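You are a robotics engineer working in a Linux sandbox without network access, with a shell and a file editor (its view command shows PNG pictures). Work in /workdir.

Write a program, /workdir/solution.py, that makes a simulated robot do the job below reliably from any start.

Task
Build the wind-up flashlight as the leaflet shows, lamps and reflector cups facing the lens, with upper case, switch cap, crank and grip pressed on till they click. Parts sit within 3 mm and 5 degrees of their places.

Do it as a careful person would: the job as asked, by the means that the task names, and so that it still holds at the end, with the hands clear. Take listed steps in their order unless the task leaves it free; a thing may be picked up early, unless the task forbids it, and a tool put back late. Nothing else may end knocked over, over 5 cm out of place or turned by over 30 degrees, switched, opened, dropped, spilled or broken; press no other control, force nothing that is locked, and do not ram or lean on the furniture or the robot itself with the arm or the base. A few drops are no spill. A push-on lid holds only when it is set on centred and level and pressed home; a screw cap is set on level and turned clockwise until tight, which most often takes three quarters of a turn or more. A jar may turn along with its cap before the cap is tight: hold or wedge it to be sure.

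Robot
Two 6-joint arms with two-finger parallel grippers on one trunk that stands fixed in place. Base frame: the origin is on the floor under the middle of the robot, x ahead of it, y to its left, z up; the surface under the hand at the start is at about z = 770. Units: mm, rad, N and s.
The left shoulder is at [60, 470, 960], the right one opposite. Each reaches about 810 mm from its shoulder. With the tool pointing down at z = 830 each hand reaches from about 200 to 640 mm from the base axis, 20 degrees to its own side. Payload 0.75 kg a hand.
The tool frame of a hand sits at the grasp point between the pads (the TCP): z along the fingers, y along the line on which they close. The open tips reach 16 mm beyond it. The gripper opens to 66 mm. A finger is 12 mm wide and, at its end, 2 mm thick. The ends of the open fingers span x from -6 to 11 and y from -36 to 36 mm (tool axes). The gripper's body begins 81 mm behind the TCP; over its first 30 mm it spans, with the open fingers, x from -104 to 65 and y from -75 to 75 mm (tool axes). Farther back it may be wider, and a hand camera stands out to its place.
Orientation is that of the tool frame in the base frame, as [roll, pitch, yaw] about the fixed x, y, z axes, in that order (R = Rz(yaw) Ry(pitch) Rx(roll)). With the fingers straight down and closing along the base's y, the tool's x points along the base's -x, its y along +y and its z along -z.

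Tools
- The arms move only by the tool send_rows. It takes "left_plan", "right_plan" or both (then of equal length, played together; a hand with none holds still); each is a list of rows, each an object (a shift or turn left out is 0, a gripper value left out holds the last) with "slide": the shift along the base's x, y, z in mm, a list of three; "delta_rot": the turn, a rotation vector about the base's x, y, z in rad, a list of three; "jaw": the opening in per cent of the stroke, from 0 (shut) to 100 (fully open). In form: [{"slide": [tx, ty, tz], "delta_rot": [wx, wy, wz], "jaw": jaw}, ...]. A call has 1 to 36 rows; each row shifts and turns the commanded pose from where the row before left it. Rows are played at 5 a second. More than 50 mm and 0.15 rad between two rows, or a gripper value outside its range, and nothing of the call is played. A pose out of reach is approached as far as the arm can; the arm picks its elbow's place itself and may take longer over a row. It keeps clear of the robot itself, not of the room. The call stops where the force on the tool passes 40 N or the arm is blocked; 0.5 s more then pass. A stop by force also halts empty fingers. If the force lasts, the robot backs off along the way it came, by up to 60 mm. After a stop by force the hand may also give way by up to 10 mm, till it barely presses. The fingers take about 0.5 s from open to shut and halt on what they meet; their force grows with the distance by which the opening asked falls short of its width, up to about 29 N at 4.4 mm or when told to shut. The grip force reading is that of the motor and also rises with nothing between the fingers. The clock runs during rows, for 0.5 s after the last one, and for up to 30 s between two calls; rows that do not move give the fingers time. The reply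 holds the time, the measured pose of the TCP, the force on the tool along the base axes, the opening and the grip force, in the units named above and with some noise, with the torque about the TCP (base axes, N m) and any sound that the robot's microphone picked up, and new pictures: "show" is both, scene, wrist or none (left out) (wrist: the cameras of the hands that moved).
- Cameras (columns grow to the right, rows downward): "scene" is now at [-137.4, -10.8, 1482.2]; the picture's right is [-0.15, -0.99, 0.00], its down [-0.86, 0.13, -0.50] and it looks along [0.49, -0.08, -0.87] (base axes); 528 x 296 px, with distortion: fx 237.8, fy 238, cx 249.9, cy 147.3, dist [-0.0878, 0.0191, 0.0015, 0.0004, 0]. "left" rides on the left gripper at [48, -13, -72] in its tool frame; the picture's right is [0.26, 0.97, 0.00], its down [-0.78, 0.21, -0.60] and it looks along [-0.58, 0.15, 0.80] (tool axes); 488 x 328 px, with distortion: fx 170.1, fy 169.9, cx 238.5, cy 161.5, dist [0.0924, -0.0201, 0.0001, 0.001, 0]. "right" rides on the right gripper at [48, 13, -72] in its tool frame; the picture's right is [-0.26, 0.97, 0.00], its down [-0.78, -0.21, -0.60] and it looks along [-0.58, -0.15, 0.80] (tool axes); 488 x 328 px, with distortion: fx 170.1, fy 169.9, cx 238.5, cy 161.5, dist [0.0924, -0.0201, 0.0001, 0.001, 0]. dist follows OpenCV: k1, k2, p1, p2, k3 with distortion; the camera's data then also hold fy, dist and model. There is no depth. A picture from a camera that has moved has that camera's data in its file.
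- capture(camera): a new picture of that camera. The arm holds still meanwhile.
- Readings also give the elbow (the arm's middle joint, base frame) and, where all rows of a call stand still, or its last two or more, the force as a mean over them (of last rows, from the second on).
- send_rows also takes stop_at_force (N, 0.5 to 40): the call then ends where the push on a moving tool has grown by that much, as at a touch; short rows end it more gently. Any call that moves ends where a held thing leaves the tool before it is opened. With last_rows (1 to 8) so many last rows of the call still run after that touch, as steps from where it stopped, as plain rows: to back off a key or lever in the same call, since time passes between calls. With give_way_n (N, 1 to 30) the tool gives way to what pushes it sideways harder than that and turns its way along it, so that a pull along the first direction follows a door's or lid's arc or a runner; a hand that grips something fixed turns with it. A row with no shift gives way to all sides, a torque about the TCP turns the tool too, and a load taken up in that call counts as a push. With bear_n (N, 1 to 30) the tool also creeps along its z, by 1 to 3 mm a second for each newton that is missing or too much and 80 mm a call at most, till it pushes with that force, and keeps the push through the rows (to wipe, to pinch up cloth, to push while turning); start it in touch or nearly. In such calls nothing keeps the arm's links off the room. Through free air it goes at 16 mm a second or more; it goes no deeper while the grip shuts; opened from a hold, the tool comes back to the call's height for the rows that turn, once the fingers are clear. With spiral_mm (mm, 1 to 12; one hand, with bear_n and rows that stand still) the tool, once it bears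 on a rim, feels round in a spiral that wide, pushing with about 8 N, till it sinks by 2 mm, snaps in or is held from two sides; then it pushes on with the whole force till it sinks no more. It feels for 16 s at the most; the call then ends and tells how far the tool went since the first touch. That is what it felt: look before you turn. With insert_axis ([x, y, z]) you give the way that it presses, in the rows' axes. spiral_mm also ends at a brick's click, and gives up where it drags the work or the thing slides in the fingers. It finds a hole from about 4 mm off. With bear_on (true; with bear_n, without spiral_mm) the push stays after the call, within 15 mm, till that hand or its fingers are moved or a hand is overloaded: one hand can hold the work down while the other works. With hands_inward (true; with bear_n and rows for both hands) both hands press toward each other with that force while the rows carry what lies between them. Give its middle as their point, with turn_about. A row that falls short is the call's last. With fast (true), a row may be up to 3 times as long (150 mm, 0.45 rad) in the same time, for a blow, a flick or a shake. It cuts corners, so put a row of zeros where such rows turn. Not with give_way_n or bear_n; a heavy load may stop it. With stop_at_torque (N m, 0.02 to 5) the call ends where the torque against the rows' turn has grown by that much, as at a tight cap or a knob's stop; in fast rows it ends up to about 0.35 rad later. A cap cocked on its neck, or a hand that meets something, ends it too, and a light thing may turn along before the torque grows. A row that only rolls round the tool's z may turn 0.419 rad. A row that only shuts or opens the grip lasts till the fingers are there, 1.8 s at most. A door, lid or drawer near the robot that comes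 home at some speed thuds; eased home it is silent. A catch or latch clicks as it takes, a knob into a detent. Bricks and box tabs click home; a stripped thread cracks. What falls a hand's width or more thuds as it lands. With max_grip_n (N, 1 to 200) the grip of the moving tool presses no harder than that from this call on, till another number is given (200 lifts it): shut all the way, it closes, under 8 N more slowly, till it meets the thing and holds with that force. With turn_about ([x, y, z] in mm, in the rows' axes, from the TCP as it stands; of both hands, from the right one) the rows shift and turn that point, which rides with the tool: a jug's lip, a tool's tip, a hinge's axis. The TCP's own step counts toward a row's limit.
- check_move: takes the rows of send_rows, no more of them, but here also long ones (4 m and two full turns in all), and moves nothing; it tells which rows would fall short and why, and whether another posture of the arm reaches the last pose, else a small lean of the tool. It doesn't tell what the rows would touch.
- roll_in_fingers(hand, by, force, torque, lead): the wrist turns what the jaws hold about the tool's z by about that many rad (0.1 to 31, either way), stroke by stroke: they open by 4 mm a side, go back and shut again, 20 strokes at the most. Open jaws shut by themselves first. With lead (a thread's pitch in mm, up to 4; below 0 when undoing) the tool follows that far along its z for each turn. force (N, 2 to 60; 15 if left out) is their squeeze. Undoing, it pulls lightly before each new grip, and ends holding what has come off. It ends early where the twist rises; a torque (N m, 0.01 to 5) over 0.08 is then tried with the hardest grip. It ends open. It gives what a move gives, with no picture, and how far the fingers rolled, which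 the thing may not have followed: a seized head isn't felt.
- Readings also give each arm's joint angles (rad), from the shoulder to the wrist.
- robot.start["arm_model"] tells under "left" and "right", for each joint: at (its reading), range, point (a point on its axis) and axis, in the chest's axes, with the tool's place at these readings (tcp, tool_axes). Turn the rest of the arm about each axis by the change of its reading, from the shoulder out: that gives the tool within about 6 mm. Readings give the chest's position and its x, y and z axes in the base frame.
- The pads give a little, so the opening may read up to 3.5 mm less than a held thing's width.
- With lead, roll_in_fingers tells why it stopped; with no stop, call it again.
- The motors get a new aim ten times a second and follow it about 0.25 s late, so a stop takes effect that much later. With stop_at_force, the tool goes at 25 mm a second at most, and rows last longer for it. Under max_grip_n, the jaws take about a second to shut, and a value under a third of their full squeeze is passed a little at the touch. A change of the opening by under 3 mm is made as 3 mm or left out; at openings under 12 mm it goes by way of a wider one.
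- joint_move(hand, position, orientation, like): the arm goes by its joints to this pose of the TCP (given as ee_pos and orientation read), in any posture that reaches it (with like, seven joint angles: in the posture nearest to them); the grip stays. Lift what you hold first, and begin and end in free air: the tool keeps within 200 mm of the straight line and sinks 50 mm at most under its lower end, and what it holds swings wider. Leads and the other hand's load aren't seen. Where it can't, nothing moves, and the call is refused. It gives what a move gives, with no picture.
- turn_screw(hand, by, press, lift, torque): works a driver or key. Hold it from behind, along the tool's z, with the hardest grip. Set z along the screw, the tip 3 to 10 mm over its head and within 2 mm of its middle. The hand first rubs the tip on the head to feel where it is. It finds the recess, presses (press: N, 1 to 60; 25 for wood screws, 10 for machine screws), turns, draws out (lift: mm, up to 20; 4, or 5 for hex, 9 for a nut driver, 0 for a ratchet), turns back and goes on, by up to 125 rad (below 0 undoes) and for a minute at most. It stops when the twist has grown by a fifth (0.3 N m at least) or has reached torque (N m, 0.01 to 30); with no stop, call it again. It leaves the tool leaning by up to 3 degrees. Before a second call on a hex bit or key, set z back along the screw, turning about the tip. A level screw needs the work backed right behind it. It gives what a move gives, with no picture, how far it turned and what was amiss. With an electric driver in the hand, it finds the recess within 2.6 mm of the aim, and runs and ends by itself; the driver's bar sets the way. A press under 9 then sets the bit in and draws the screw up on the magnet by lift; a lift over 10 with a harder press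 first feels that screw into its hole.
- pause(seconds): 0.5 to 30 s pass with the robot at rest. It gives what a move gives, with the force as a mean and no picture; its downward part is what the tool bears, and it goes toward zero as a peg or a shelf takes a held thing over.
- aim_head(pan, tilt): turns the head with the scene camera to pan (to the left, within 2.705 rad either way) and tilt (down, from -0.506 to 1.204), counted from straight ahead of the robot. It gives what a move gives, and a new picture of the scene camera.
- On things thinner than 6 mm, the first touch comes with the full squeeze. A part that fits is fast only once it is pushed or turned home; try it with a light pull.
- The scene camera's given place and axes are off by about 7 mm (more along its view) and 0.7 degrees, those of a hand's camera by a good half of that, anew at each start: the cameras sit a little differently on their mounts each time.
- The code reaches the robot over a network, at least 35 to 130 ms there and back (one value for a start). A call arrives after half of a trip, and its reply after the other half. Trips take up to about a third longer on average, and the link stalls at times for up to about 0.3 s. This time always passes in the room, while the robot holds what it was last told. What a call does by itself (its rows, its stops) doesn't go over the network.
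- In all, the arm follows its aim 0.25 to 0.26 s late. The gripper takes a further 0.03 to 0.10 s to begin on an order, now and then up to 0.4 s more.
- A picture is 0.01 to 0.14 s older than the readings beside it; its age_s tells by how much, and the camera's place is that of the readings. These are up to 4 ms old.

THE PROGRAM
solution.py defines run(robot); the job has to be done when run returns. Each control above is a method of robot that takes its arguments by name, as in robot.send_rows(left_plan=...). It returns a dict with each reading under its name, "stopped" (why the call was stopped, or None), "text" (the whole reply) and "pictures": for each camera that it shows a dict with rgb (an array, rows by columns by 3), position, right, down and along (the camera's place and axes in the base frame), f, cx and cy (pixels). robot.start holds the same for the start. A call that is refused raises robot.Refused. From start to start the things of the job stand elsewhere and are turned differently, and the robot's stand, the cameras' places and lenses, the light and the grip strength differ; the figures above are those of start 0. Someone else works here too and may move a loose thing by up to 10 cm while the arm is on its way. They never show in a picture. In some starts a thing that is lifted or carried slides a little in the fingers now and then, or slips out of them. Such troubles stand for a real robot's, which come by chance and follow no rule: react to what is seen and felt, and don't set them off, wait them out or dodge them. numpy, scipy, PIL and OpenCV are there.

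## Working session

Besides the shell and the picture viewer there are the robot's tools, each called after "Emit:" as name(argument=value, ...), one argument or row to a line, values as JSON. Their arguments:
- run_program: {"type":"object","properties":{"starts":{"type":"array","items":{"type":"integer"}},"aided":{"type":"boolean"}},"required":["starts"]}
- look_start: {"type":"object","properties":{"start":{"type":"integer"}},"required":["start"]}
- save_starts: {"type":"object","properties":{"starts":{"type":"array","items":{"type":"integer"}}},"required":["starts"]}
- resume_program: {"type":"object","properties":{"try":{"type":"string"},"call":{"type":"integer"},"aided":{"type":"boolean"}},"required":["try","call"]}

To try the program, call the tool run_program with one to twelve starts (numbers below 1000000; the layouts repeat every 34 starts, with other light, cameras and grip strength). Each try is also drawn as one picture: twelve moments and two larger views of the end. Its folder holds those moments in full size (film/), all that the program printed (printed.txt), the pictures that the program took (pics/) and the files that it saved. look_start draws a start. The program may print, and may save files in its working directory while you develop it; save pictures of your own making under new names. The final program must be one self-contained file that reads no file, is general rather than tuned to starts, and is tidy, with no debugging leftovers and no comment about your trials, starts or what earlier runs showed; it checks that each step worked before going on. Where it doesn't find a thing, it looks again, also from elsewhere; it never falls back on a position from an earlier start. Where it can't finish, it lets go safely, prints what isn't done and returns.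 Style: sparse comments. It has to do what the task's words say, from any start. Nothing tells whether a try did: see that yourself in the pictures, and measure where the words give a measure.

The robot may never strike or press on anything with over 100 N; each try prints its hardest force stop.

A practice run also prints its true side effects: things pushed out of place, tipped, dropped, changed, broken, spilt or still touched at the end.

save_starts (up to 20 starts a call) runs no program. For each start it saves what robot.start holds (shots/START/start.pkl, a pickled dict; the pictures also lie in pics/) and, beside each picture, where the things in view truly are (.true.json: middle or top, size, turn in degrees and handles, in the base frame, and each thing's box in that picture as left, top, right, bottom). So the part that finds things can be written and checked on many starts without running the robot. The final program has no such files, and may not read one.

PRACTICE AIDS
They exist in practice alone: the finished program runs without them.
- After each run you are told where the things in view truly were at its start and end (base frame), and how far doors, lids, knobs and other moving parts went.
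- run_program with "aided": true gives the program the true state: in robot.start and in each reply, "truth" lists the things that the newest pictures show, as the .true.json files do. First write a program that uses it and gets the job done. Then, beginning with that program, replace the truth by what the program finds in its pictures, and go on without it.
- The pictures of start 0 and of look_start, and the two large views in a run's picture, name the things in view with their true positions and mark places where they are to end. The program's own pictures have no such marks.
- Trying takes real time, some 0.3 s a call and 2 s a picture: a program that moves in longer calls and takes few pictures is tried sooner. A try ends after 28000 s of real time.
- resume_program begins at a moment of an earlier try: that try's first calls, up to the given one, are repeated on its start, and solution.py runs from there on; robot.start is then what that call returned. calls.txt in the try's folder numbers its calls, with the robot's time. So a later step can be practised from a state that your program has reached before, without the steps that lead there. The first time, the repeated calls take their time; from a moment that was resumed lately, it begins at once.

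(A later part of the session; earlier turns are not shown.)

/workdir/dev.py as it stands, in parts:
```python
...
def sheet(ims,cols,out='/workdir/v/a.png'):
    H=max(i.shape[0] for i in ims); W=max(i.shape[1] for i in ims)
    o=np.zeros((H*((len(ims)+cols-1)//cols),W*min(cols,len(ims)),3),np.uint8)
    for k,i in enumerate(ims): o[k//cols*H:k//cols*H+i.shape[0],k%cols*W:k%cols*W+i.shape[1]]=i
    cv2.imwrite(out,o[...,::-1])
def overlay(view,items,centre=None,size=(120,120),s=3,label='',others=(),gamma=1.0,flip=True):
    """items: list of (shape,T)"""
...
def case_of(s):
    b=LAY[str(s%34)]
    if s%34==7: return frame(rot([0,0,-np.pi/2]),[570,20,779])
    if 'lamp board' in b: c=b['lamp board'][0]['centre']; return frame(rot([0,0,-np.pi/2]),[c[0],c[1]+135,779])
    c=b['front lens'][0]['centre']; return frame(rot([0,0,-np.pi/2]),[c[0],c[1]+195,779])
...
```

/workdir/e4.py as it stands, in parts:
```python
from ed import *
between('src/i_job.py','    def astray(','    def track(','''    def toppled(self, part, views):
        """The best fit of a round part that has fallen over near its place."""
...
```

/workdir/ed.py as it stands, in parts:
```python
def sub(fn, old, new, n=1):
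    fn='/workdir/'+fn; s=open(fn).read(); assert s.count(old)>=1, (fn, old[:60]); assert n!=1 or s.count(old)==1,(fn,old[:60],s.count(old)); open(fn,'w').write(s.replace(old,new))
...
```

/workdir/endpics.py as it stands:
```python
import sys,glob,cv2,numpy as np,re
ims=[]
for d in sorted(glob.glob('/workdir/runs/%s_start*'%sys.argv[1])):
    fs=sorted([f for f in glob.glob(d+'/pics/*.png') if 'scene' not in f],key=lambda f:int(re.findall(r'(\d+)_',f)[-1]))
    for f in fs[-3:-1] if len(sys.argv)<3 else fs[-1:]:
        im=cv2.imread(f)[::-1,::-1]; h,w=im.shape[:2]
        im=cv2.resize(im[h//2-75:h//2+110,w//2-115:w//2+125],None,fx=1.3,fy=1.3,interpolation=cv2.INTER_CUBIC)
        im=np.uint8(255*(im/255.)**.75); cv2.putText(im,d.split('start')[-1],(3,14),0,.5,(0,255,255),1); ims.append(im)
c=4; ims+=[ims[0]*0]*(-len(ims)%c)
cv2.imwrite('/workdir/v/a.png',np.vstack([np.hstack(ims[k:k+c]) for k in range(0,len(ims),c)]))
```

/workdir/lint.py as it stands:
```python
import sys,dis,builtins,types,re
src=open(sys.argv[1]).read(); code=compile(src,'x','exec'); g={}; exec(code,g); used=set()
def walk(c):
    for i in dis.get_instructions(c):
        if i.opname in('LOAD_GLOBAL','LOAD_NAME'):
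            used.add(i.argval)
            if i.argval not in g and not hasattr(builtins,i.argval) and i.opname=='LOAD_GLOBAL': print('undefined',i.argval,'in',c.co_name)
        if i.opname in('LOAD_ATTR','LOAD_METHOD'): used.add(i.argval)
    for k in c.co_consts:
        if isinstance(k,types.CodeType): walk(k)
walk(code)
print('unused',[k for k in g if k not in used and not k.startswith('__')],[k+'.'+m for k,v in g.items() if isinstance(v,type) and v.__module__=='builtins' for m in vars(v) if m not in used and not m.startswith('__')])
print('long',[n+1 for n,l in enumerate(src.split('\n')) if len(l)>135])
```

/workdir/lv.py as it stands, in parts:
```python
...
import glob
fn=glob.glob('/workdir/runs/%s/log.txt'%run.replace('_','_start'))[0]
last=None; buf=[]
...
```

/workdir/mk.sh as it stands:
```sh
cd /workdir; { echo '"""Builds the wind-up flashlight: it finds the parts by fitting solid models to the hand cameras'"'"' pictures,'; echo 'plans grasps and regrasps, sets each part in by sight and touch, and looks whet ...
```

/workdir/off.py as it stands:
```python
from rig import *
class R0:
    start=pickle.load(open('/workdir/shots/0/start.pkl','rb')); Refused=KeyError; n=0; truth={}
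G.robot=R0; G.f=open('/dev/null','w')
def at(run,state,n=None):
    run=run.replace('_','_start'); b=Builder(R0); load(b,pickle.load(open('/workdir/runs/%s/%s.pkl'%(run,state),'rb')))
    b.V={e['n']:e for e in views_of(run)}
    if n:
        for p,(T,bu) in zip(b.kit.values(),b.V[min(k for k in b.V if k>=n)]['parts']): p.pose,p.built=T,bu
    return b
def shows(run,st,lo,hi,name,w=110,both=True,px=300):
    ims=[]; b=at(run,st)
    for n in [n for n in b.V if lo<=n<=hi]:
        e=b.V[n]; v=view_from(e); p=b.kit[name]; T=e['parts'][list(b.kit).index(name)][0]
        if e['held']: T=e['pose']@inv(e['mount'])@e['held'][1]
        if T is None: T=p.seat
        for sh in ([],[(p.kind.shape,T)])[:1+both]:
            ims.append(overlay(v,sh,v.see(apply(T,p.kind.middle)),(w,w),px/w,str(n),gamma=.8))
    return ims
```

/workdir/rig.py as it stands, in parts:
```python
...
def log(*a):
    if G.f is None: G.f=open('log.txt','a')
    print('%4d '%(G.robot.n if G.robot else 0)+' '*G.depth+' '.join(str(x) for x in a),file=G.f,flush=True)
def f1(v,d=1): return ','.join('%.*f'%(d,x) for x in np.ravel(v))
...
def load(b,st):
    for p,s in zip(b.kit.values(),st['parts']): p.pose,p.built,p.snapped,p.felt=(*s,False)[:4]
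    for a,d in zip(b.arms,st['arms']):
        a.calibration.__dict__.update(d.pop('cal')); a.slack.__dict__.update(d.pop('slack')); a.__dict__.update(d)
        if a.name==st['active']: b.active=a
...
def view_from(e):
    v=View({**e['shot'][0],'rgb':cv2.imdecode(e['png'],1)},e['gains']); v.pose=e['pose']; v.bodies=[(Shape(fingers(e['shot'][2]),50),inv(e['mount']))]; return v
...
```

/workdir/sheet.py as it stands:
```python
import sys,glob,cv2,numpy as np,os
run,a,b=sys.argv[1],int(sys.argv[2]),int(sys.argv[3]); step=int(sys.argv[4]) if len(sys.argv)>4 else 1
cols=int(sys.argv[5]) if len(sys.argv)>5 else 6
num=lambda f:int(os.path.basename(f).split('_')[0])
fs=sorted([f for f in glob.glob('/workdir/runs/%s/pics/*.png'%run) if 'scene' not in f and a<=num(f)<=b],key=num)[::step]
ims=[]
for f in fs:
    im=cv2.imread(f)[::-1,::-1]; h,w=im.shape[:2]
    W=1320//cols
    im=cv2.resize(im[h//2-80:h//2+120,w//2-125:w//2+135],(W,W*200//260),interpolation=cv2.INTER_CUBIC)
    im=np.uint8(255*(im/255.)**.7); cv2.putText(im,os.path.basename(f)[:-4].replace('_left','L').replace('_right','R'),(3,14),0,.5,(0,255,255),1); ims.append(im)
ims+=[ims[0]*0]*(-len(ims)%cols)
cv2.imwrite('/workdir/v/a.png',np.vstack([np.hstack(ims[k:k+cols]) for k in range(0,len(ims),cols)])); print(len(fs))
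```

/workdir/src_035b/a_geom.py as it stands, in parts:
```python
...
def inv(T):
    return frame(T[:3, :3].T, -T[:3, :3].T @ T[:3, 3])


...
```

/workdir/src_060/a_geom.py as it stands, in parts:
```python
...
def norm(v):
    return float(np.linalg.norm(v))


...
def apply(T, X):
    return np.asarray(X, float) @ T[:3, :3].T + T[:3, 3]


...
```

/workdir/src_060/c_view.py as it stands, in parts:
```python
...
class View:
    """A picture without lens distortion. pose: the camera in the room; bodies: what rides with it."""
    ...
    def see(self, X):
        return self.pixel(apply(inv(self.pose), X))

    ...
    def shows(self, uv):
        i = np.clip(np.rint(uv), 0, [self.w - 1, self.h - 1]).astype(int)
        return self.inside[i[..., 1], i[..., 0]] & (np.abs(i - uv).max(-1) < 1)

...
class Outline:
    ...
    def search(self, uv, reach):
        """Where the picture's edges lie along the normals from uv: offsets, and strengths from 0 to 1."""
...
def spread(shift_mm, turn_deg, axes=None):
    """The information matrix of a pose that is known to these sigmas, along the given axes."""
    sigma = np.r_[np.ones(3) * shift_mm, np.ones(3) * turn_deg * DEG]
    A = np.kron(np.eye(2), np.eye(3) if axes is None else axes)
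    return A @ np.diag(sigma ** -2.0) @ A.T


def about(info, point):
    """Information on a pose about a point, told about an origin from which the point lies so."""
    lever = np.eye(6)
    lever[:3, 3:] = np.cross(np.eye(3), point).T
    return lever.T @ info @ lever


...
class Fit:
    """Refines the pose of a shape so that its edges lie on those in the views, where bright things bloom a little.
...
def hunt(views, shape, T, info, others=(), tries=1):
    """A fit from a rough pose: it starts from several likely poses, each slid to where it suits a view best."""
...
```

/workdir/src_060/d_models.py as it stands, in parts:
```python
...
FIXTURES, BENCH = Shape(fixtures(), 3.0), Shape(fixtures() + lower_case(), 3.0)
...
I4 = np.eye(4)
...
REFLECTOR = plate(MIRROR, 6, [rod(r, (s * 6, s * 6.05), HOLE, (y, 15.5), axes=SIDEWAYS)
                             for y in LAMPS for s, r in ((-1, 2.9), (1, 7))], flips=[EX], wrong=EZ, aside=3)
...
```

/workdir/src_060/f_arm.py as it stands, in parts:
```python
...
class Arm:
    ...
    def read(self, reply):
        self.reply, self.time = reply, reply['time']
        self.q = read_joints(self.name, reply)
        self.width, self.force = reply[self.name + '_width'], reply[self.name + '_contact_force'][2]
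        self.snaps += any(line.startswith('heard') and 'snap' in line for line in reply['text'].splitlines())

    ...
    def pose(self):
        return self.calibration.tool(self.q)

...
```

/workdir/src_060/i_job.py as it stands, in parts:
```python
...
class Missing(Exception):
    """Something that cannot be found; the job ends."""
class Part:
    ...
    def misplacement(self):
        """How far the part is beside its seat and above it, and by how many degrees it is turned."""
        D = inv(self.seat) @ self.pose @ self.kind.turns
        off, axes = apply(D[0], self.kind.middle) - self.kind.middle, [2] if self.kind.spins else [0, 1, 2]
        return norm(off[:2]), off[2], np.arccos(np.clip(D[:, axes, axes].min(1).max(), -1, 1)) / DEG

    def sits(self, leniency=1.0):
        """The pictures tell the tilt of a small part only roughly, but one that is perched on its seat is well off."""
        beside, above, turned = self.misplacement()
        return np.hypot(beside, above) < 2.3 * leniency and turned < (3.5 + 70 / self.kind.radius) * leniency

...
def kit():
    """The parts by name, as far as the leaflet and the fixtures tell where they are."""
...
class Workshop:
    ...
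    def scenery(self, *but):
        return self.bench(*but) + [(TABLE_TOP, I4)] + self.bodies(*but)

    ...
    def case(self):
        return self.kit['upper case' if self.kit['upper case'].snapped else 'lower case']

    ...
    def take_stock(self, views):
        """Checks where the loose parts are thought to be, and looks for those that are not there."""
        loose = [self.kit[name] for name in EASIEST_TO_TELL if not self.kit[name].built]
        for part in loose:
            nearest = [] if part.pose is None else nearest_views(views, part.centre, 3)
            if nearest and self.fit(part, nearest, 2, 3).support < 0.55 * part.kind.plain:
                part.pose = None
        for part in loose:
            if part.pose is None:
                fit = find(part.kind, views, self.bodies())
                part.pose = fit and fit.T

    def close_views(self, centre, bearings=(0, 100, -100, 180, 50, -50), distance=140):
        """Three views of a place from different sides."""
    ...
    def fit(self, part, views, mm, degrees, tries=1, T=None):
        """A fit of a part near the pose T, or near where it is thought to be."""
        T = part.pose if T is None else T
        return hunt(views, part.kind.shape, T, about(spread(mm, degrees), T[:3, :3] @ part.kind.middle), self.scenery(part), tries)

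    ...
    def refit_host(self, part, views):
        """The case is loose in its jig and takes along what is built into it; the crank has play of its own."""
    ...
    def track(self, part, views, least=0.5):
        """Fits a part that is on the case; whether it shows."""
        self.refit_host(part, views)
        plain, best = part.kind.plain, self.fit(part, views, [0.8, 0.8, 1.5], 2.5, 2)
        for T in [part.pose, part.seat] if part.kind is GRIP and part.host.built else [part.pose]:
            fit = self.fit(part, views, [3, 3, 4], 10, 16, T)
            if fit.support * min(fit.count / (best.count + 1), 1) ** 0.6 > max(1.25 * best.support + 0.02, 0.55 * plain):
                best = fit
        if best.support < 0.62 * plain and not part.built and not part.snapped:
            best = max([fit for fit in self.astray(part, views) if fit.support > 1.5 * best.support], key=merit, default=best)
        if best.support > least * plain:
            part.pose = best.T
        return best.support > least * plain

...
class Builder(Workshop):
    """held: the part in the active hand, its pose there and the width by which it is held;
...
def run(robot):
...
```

View /workdir/v/a.png

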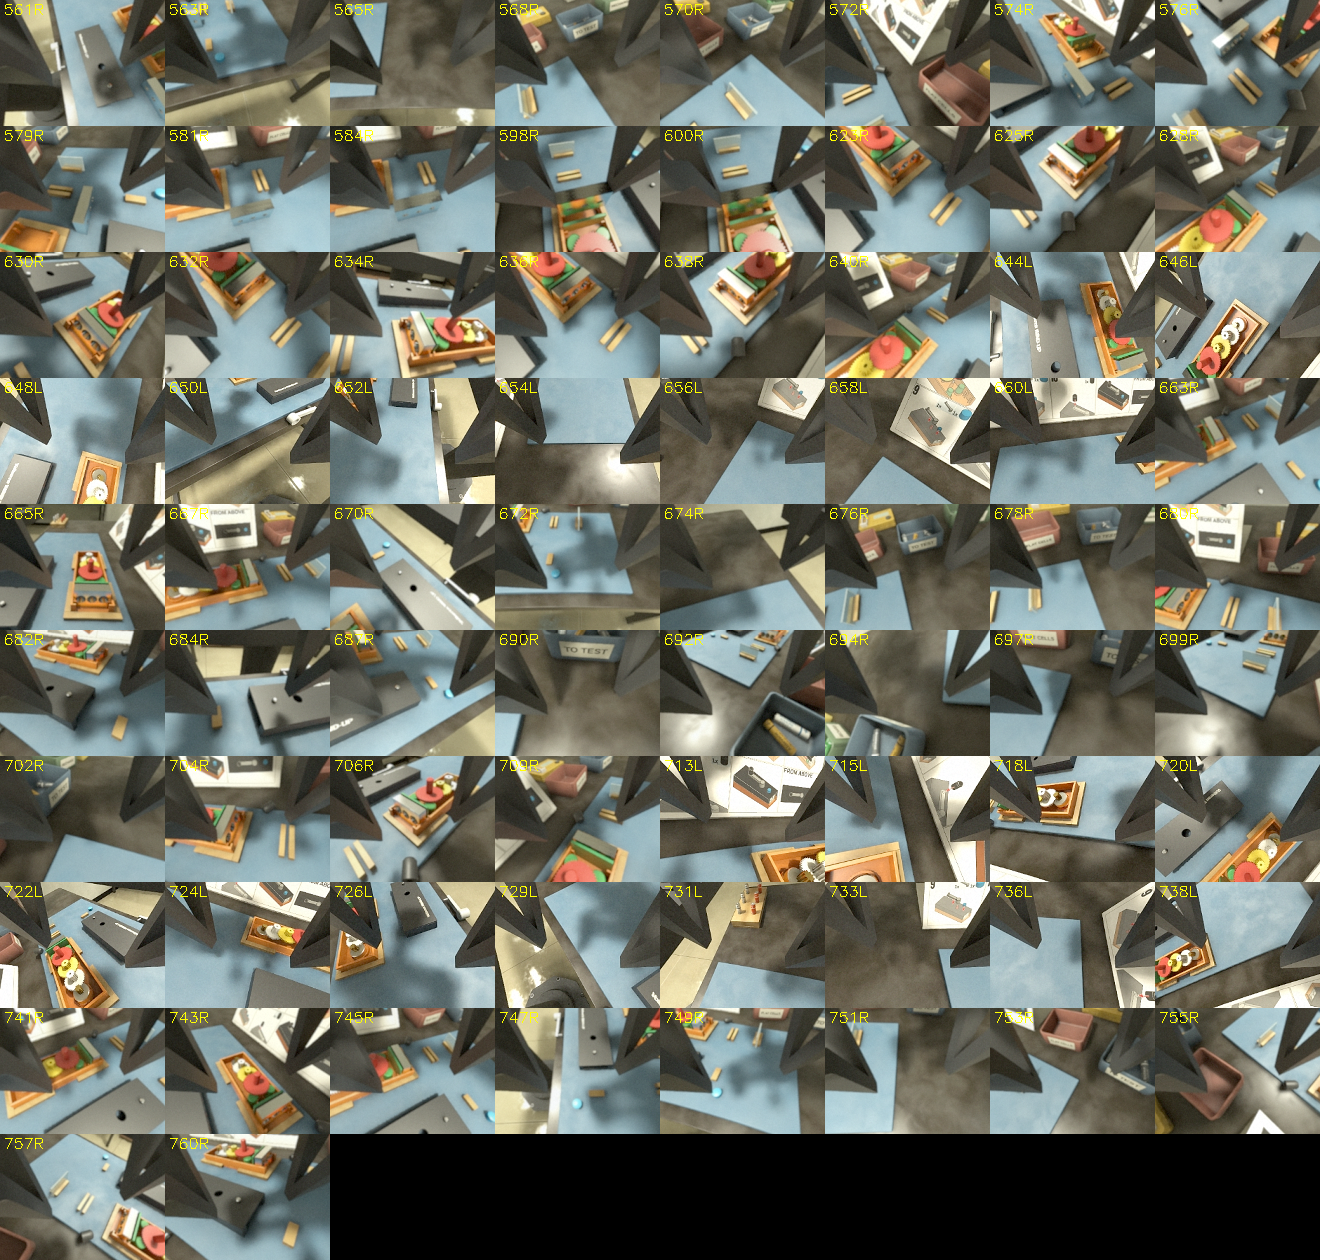

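```bash
cd /workdir; cat runs/060_start326/pics/623_right.json | head -c 900; echo; cat > t86.py <<'E'
from off import *
import json,glob
def pic(run,n):
    f=[f for f in glob.glob('/workdir/runs/%s/pics/%03d_*.png'%(run,n)) if 'scene' not in f][0]
    d=json.load(open(f[:-4]+'.json')); d['rgb']=cv2.imread(f)[...,::-1].copy(); return d
def placed(run,ns,L,b,gains=None):
    B=case_of(L); P=[pic(run,n) for n in ns]
    g=np.median([x for x in map(white_balance,P) if x is not None],0) if gains is None else gains
    V=[]
    for p in P:
        v=View(p,g); v.pose=inv(B)@v.pose
        c=v.pose[:3,3]
        f=hunt([v],BENCH,I4,about(spread(6,3),np.zeros(3)),b.scenery()[1:],48)
        v.pose=inv(f.T)@v.pose
        f2=hunt([v],BENCH,I4,spread(1,1),b.scenery()[1:],4); v.pose=inv(f2.T)@v.pose
        print('bench %.2f %.2f'%(f.score,f2.score)); V.append(v)
    return V
if __name__=='__main__':
    b=Builder(R0)
    for p in b.parts[:8]: p.pose=p.seat; p.built=True
    ns=[623,625,628,630,632,634,636,638,640]
    V=placed('060_start326',ns,326%34,b)
    p=b.kit['reflector']; p.built=False
    ims=[]
    for n,v in zip(ns,V):
        f=b.fit(p,[v],[.8,.8,1.5],2.5,2); print(n,'%.3f'%f.support,int(f.count),'%.2f'%f.score,f1(apply(f.T,p.kind.middle)))
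        ims.append(overlay(v,[(p.kind.shape,f.T)],v.see(p.centre),(110,110),3,str(n),gamma=.8))
    for s in V[:3],V[:6],V[6:]:
        f=b.fit(p,s,[.8,.8,1.5],2.5,2); print('%.3f'%f.support,int(f.count),'%.2f'%f.score,f1(apply(f.T,p.kind.middle)))
    sheet(ims,4,'v/a.png'); pickle.dump([(v.pose,v.gains) for v in V],open('v326.pkl','wb'))
E
python3 t86.py
```

```text
{"position": [419.7, -201.7, 908.7], "right": [-0.722, 0.6905, -0.0452], "down": [0.6061, 0.6626, 0.4399], "along": [0.3336, 0.2903, -0.8969], "f": 170.1, "cx": 238.5, "cy": 161.5, "fy": 169.9, "dist": [0.0924, -0.0201, 0.0001, 0.001, 0], "model": "radial", "age_s": 0.023}
bench 0.32 0.30
bench 0.16 0.16
bench 0.34 0.33
bench 0.34 0.35
bench 0.27 0.26
bench 0.25 0.25
bench 0.32 0.31
bench 0.16 0.16
bench 0.33 0.33
623 0.157 296 0.21 60.6,0.0,19.7
625 0.113 275 0.20 60.9,-0.3,19.9
628 0.303 71 0.39 61.0,0.1,19.7
630 0.196 339 0.24 60.8,-0.0,19.2
632 0.093 297 0.14 59.4,-0.2,20.2
634 0.235 296 0.29 61.0,-0.2,19.6
636 0.173 286 0.22 60.6,0.1,19.7
638 0.126 279 0.21 60.9,-0.3,20.0
640 0.300 72 0.42 61.0,0.1,19.7
0.158 637 0.23 60.9,-0.2,20.1
0.067 1617 0.12 59.1,0.2,21.8
0.167 636 0.24 60.9,-0.2,20.2
```

View /workdir/v/a.png

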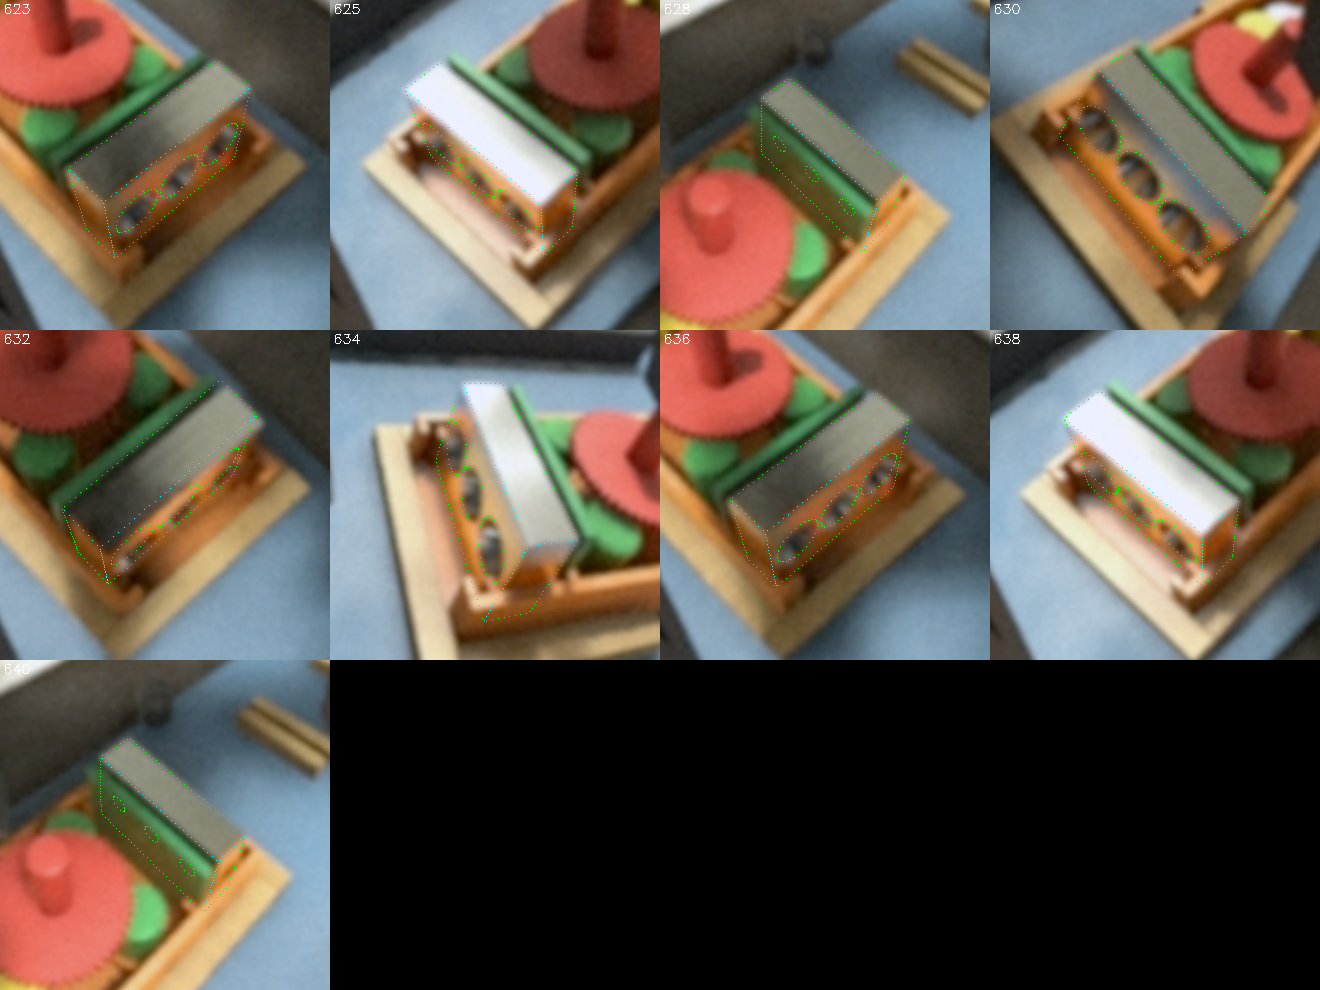

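```bash
cd /workdir; cat > t87.py <<'E'
import re,glob,collections,numpy as np
S=collections.defaultdict(list)
for f in sorted(glob.glob('runs/04[1467]_start*/log.txt')):
    L=[l for l in open(f) if not re.match(r' *\d+ +\. ',l)]
    for i,l in enumerate(L):
        m=re.search(r'> track ([a-z ]+)@',l)
        if not m: continue
        sup=[];j=i+1
        while '< track' not in L[j] and '! track' not in L[j]:
            k=re.search(r'~ track [a-z ]+ sup ([\d.]+)/([\d.]+)',L[j])
            if k: sup.append(float(k[1])/float(k[2]))
            j+=1
        if sup: S[m[1]].append((sup[0],max(sup),'True' in L[j],f[5:18],L[j].split()[0]))
for k,v in S.items():
    a=np.array([x[:2] for x in v]); print('%-12s'%k,len(v),'first',np.round(np.percentile(a[:,0],[0,5,25,50]),2),'best',np.round(np.percentile(a[:,1],[0,5,25,50]),2),'false',[(x[3][-7:],x[4],round(x[1],2)) for x in v if not x[2]][:8])
E
python3 t87.py
cat > t88.py <<'E'
from t86 import *
b=Builder(R0)
for p in b.parts[:8]: p.pose=p.seat; p.built=True
ns=[623,625,628,630,632,634,636,638,640]
V=[]
for n,(T,g) in zip(ns,pickle.load(open('v326.pkl','rb'))):
    v=View(pic('060_start326',n),g); v.pose=T; V.append(v)
p=b.kit['reflector']; p.built=False
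for s in V[:3],V[:6],V[6:],V[3:6]:
    info=about(spread([.8,.8,1.5],2.5),p.kind.middle)
    for r in (3,2,1.5,1.5),(5,3,2,1.5):
        f=Fit(s,p.kind.shape,p.pose,info,b.scenery(p),r); print(r,'%.3f'%f.support,int(f.count),'%.2f'%f.score,f1(apply(f.T,p.kind.middle)))
    f=b.fit(p,s,[3,3,4],10,16); print('   wide %.3f'%f.support,int(f.count),'%.2f'%f.score,f1(apply(f.T,p.kind.middle)))
E
python3 t88.py
```

```text
dynamo       82 first [0.9  1.05 1.19 1.31] best [0.95 1.1  1.29 1.45] false []
first cell   83 first [0.2  0.67 0.93 1.07] best [0.73 0.87 1.13 1.2 ] false []
second cell  82 first [0.53 0.8  1.07 1.2 ] best [0.6  0.94 1.13 1.27] false []
small gear   83 first [0.27 1.   1.23 1.35] best [0.96 1.05 1.27 1.35] false []
middle gear  82 first [1.4  1.73 2.07 2.2 ] best [1.53 1.73 2.07 2.2 ] false []
drive gear   82 first [0.93 1.13 1.27 1.33] best [1.13 1.2  1.28 1.4 ] false []
lamp board   86 first [0.67 0.8  1.07 1.27] best [0.67 1.   1.13 1.33] false []
reflector    84 first [0.38 0.5  0.65 0.72] best [0.47 0.57 0.66 0.73] false [('art164/', '471', 0.47), ('art165/', '534', 0.66), ('art168/', '490', 0.56)]
lens         82 first [0.55 0.67 0.77 0.85] best [0.67 0.73 0.83 0.91] false []
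upper case   57 first [0.39 0.49 0.67 1.28] best [0.56 0.61 0.72 1.28] false [('art106/', '867', 0.61), ('art106/', '1398', 0.61)]
switch cap   37 first [1.4  1.92 2.33 2.53] best [2.2  2.27 2.53 2.73] false []
crank        37 first [0.79 1.46 1.58 1.67] best [1.46 1.5  1.63 1.71] false []
grip         42 first [0.11 0.11 0.28 0.33] best [0.17 0.26 1.29 1.5 ] false [('art119/', '1444', 0.22), ('art119/', '1450', 0.22), ('art153/', '1006', 0.17)]
(3, 2, 1.5, 1.5) 0.157 638 0.23 60.9,-0.2,20.1
(5, 3, 2, 1.5) 0.159 636 0.23 60.9,-0.2,20.1
   wide 0.085 644 0.18 58.3,-0.2,21.2
(3, 2, 1.5, 1.5) 0.151 1548 0.20 61.1,0.0,19.6
(5, 3, 2, 1.5) 0.152 1548 0.20 61.1,0.0,19.6
   wide 0.129 1323 0.21 57.4,0.0,21.5
(3, 2, 1.5, 1.5) 0.165 637 0.24 60.9,-0.2,20.2
(5, 3, 2, 1.5) 0.166 636 0.24 60.9,-0.2,20.2
   wide 0.093 643 0.19 58.8,-0.2,20.9
(3, 2, 1.5, 1.5) 0.165 918 0.21 61.1,0.0,19.6
(5, 3, 2, 1.5) 0.166 918 0.21 61.1,-0.0,19.5
   wide 0.107 828 0.20 60.2,-1.8,18.5
```

```bash
cd /workdir; cat > t89.py <<'E'
from off import *
import re,glob
from multiprocessing import Pool
def one(run):
    out=[]
    try: b=at(run,'s7')
    except Exception as e: return out
    log_=open('runs/%s/log.txt'%run.replace('_','_start')).read()
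    p=b.kit['reflector']; info=about(spread([.8,.8,1.5],2.5),p.kind.middle)
    for tag,name in ('empty','lamp board'),('seated','reflector'):
        m=re.search(r'(\d+) +==== DONE '+name,log_)
        if not m: continue
        n=int(m[1]); ns=[k for k in b.V if k<=n][-3:]
        V=[view_from(b.V[k]) for k in ns]
        for q,(T,bu) in zip(b.kit.values(),b.V[ns[-1]]['parts']): q.pose,q.built=T,bu
        p.pose=p.seat
        a=Fit(V,p.kind.shape,p.pose,info,b.scenery(p)); h=b.fit(p,V,[.8,.8,1.5],2.5,2); w=b.fit(p,V,[3,3,4],10,16)
        out.append((tag,run,a.support,h.support,w.support,norm(apply(w.T,p.kind.middle)-p.centre)))
    return out
runs=[d.split('/')[1].replace('start','') for d in sorted(glob.glob('runs/04[467]_start*'))]
with Pool(4) as P: R=sum(P.map(one,runs),[])
for tag in 'empty','seated':
    a=np.array([r[2:] for r in R if r[0]==tag]); print(tag,len(a))
    for k,n in enumerate(('plain','narrow','wide','wide off')): print('  ',n,np.round(np.percentile(a[:,k],[0,10,50,90,100]),3))
E
nproc; python3 t89.py
```

```text
2
empty 31
   plain [0.02 0.03 0.04 0.04 0.05]
   narrow [0.02 0.03 0.04 0.05 0.05]
   wide [0.03 0.04 0.04 0.06 0.07]
   wide off [ 1.83  2.85  3.61 10.21 12.49]
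seated 31
   plain [0.16 0.19 0.21 0.25 0.27]
   narrow [0.12 0.18 0.21 0.25 0.27]
   wide [0.14 0.17 0.21 0.25 0.27]
   wide off [0.77 1.04 1.44 2.12 2.68]
```

```bash
cd /workdir; cat > e5.py <<'E'
from ed import *
sub('src/i_job.py','''        """Fits a part that is on the case; whether it shows."""
        self.refit_host(part, views)
        plain, best = part.kind.plain, self.fit(part, views, [0.8, 0.8, 1.5], 2.5, 2)
''','''        """Fits a part that is on the case; whether it shows. The reflector shows less there, as it mirrors the case."""
        self.refit_host(part, views)
        plain = part.kind.plain * (0.72 if part.kind is REFLECTOR else 1)
        near = about(spread([0.8, 0.8, 1.5], 2.5), part.pose[:3, :3] @ part.kind.middle)
        others = self.scenery(part)
        best = max(hunt(views, part.kind.shape, part.pose, near, others, 2),
                   Fit(views, part.kind.shape, part.pose, near, others), key=lambda fit: fit.support)
''')
sub('src/i_job.py','''                    part.pose = None
        raise Missing(f'the {part.name} was not found')
''','''                    part.pose = None
            part.pose = part.seat
            if self.track(part, self.close_views(part.centre)):
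                return True
            part.pose = None
        raise Missing(f'the {part.name} was not found')
''')
E
python3 e5.py
cat >> t88.py <<'E'
for s in V[:3],V[:6],V[6:],V[3:6]:
    p.pose=p.seat; print(b.track(p,s),p.sits(),f1(p.misplacement()))
E
python3 t88.py | tail -4; python3 endpics.py 060
```

```text
True True 0.0,0.9,0.3
True True 0.1,0.4,1.1
True True 0.2,1.1,0.4
True True 0.1,0.5,1.1
```

View /workdir/v/a.png

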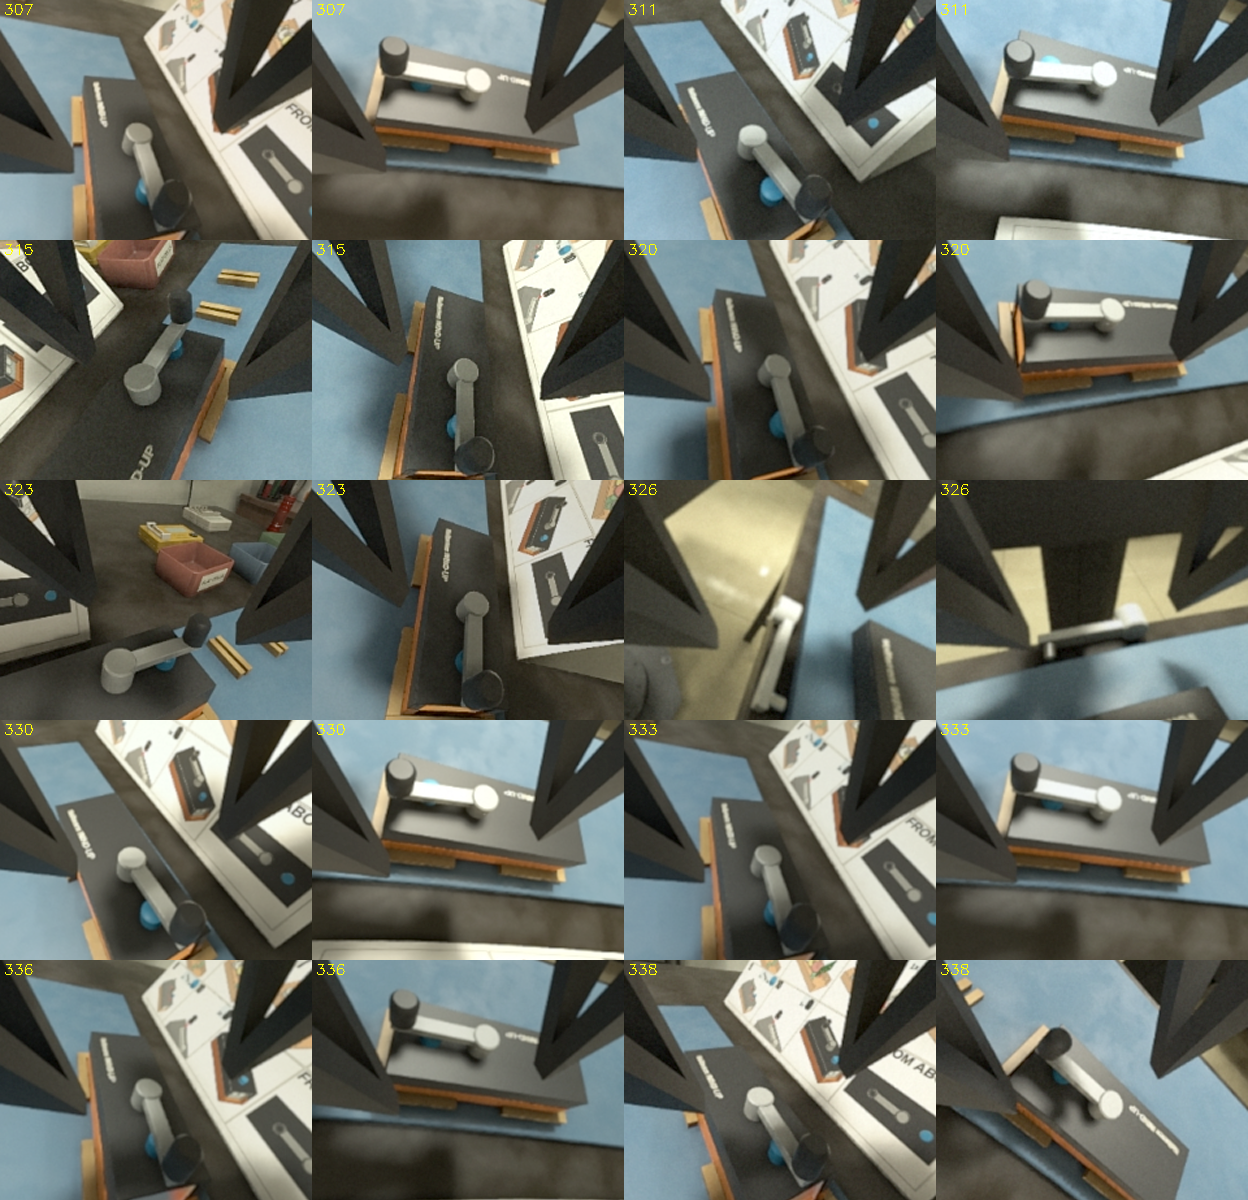

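```bash
cd /workdir; python3 sheet.py 060_start338 720 1420 3 8
```

```text
43
```

View /workdir/v/a.png

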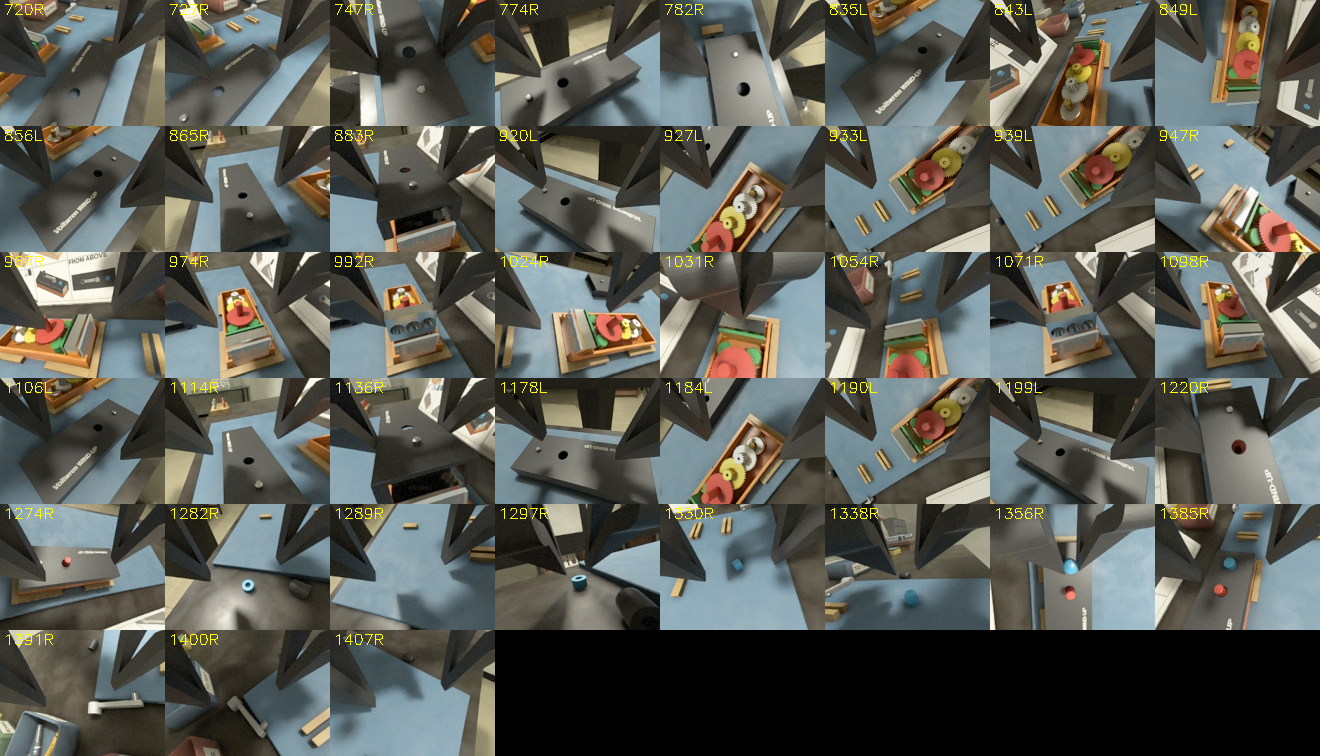

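```bash
cd /workdir; sh mk.sh; cp solution.py cand_061.py; rm -rf src_061; cp -r src src_061; python3 -c "import ast;ast.parse(open('solution.py').read())"; grep -n "open(\|pickle\|imwrite\|import " solution.py
```

```text
unused ['run'] []
long []
3:from contextlib import suppress
4:from copy import copy, deepcopy
5:from itertools import islice
7:import cv2
8:import numpy as np
9:from numpy.linalg import inv
10:from scipy.linalg import block_diag
11:from scipy.spatial.transform import Rotation
```

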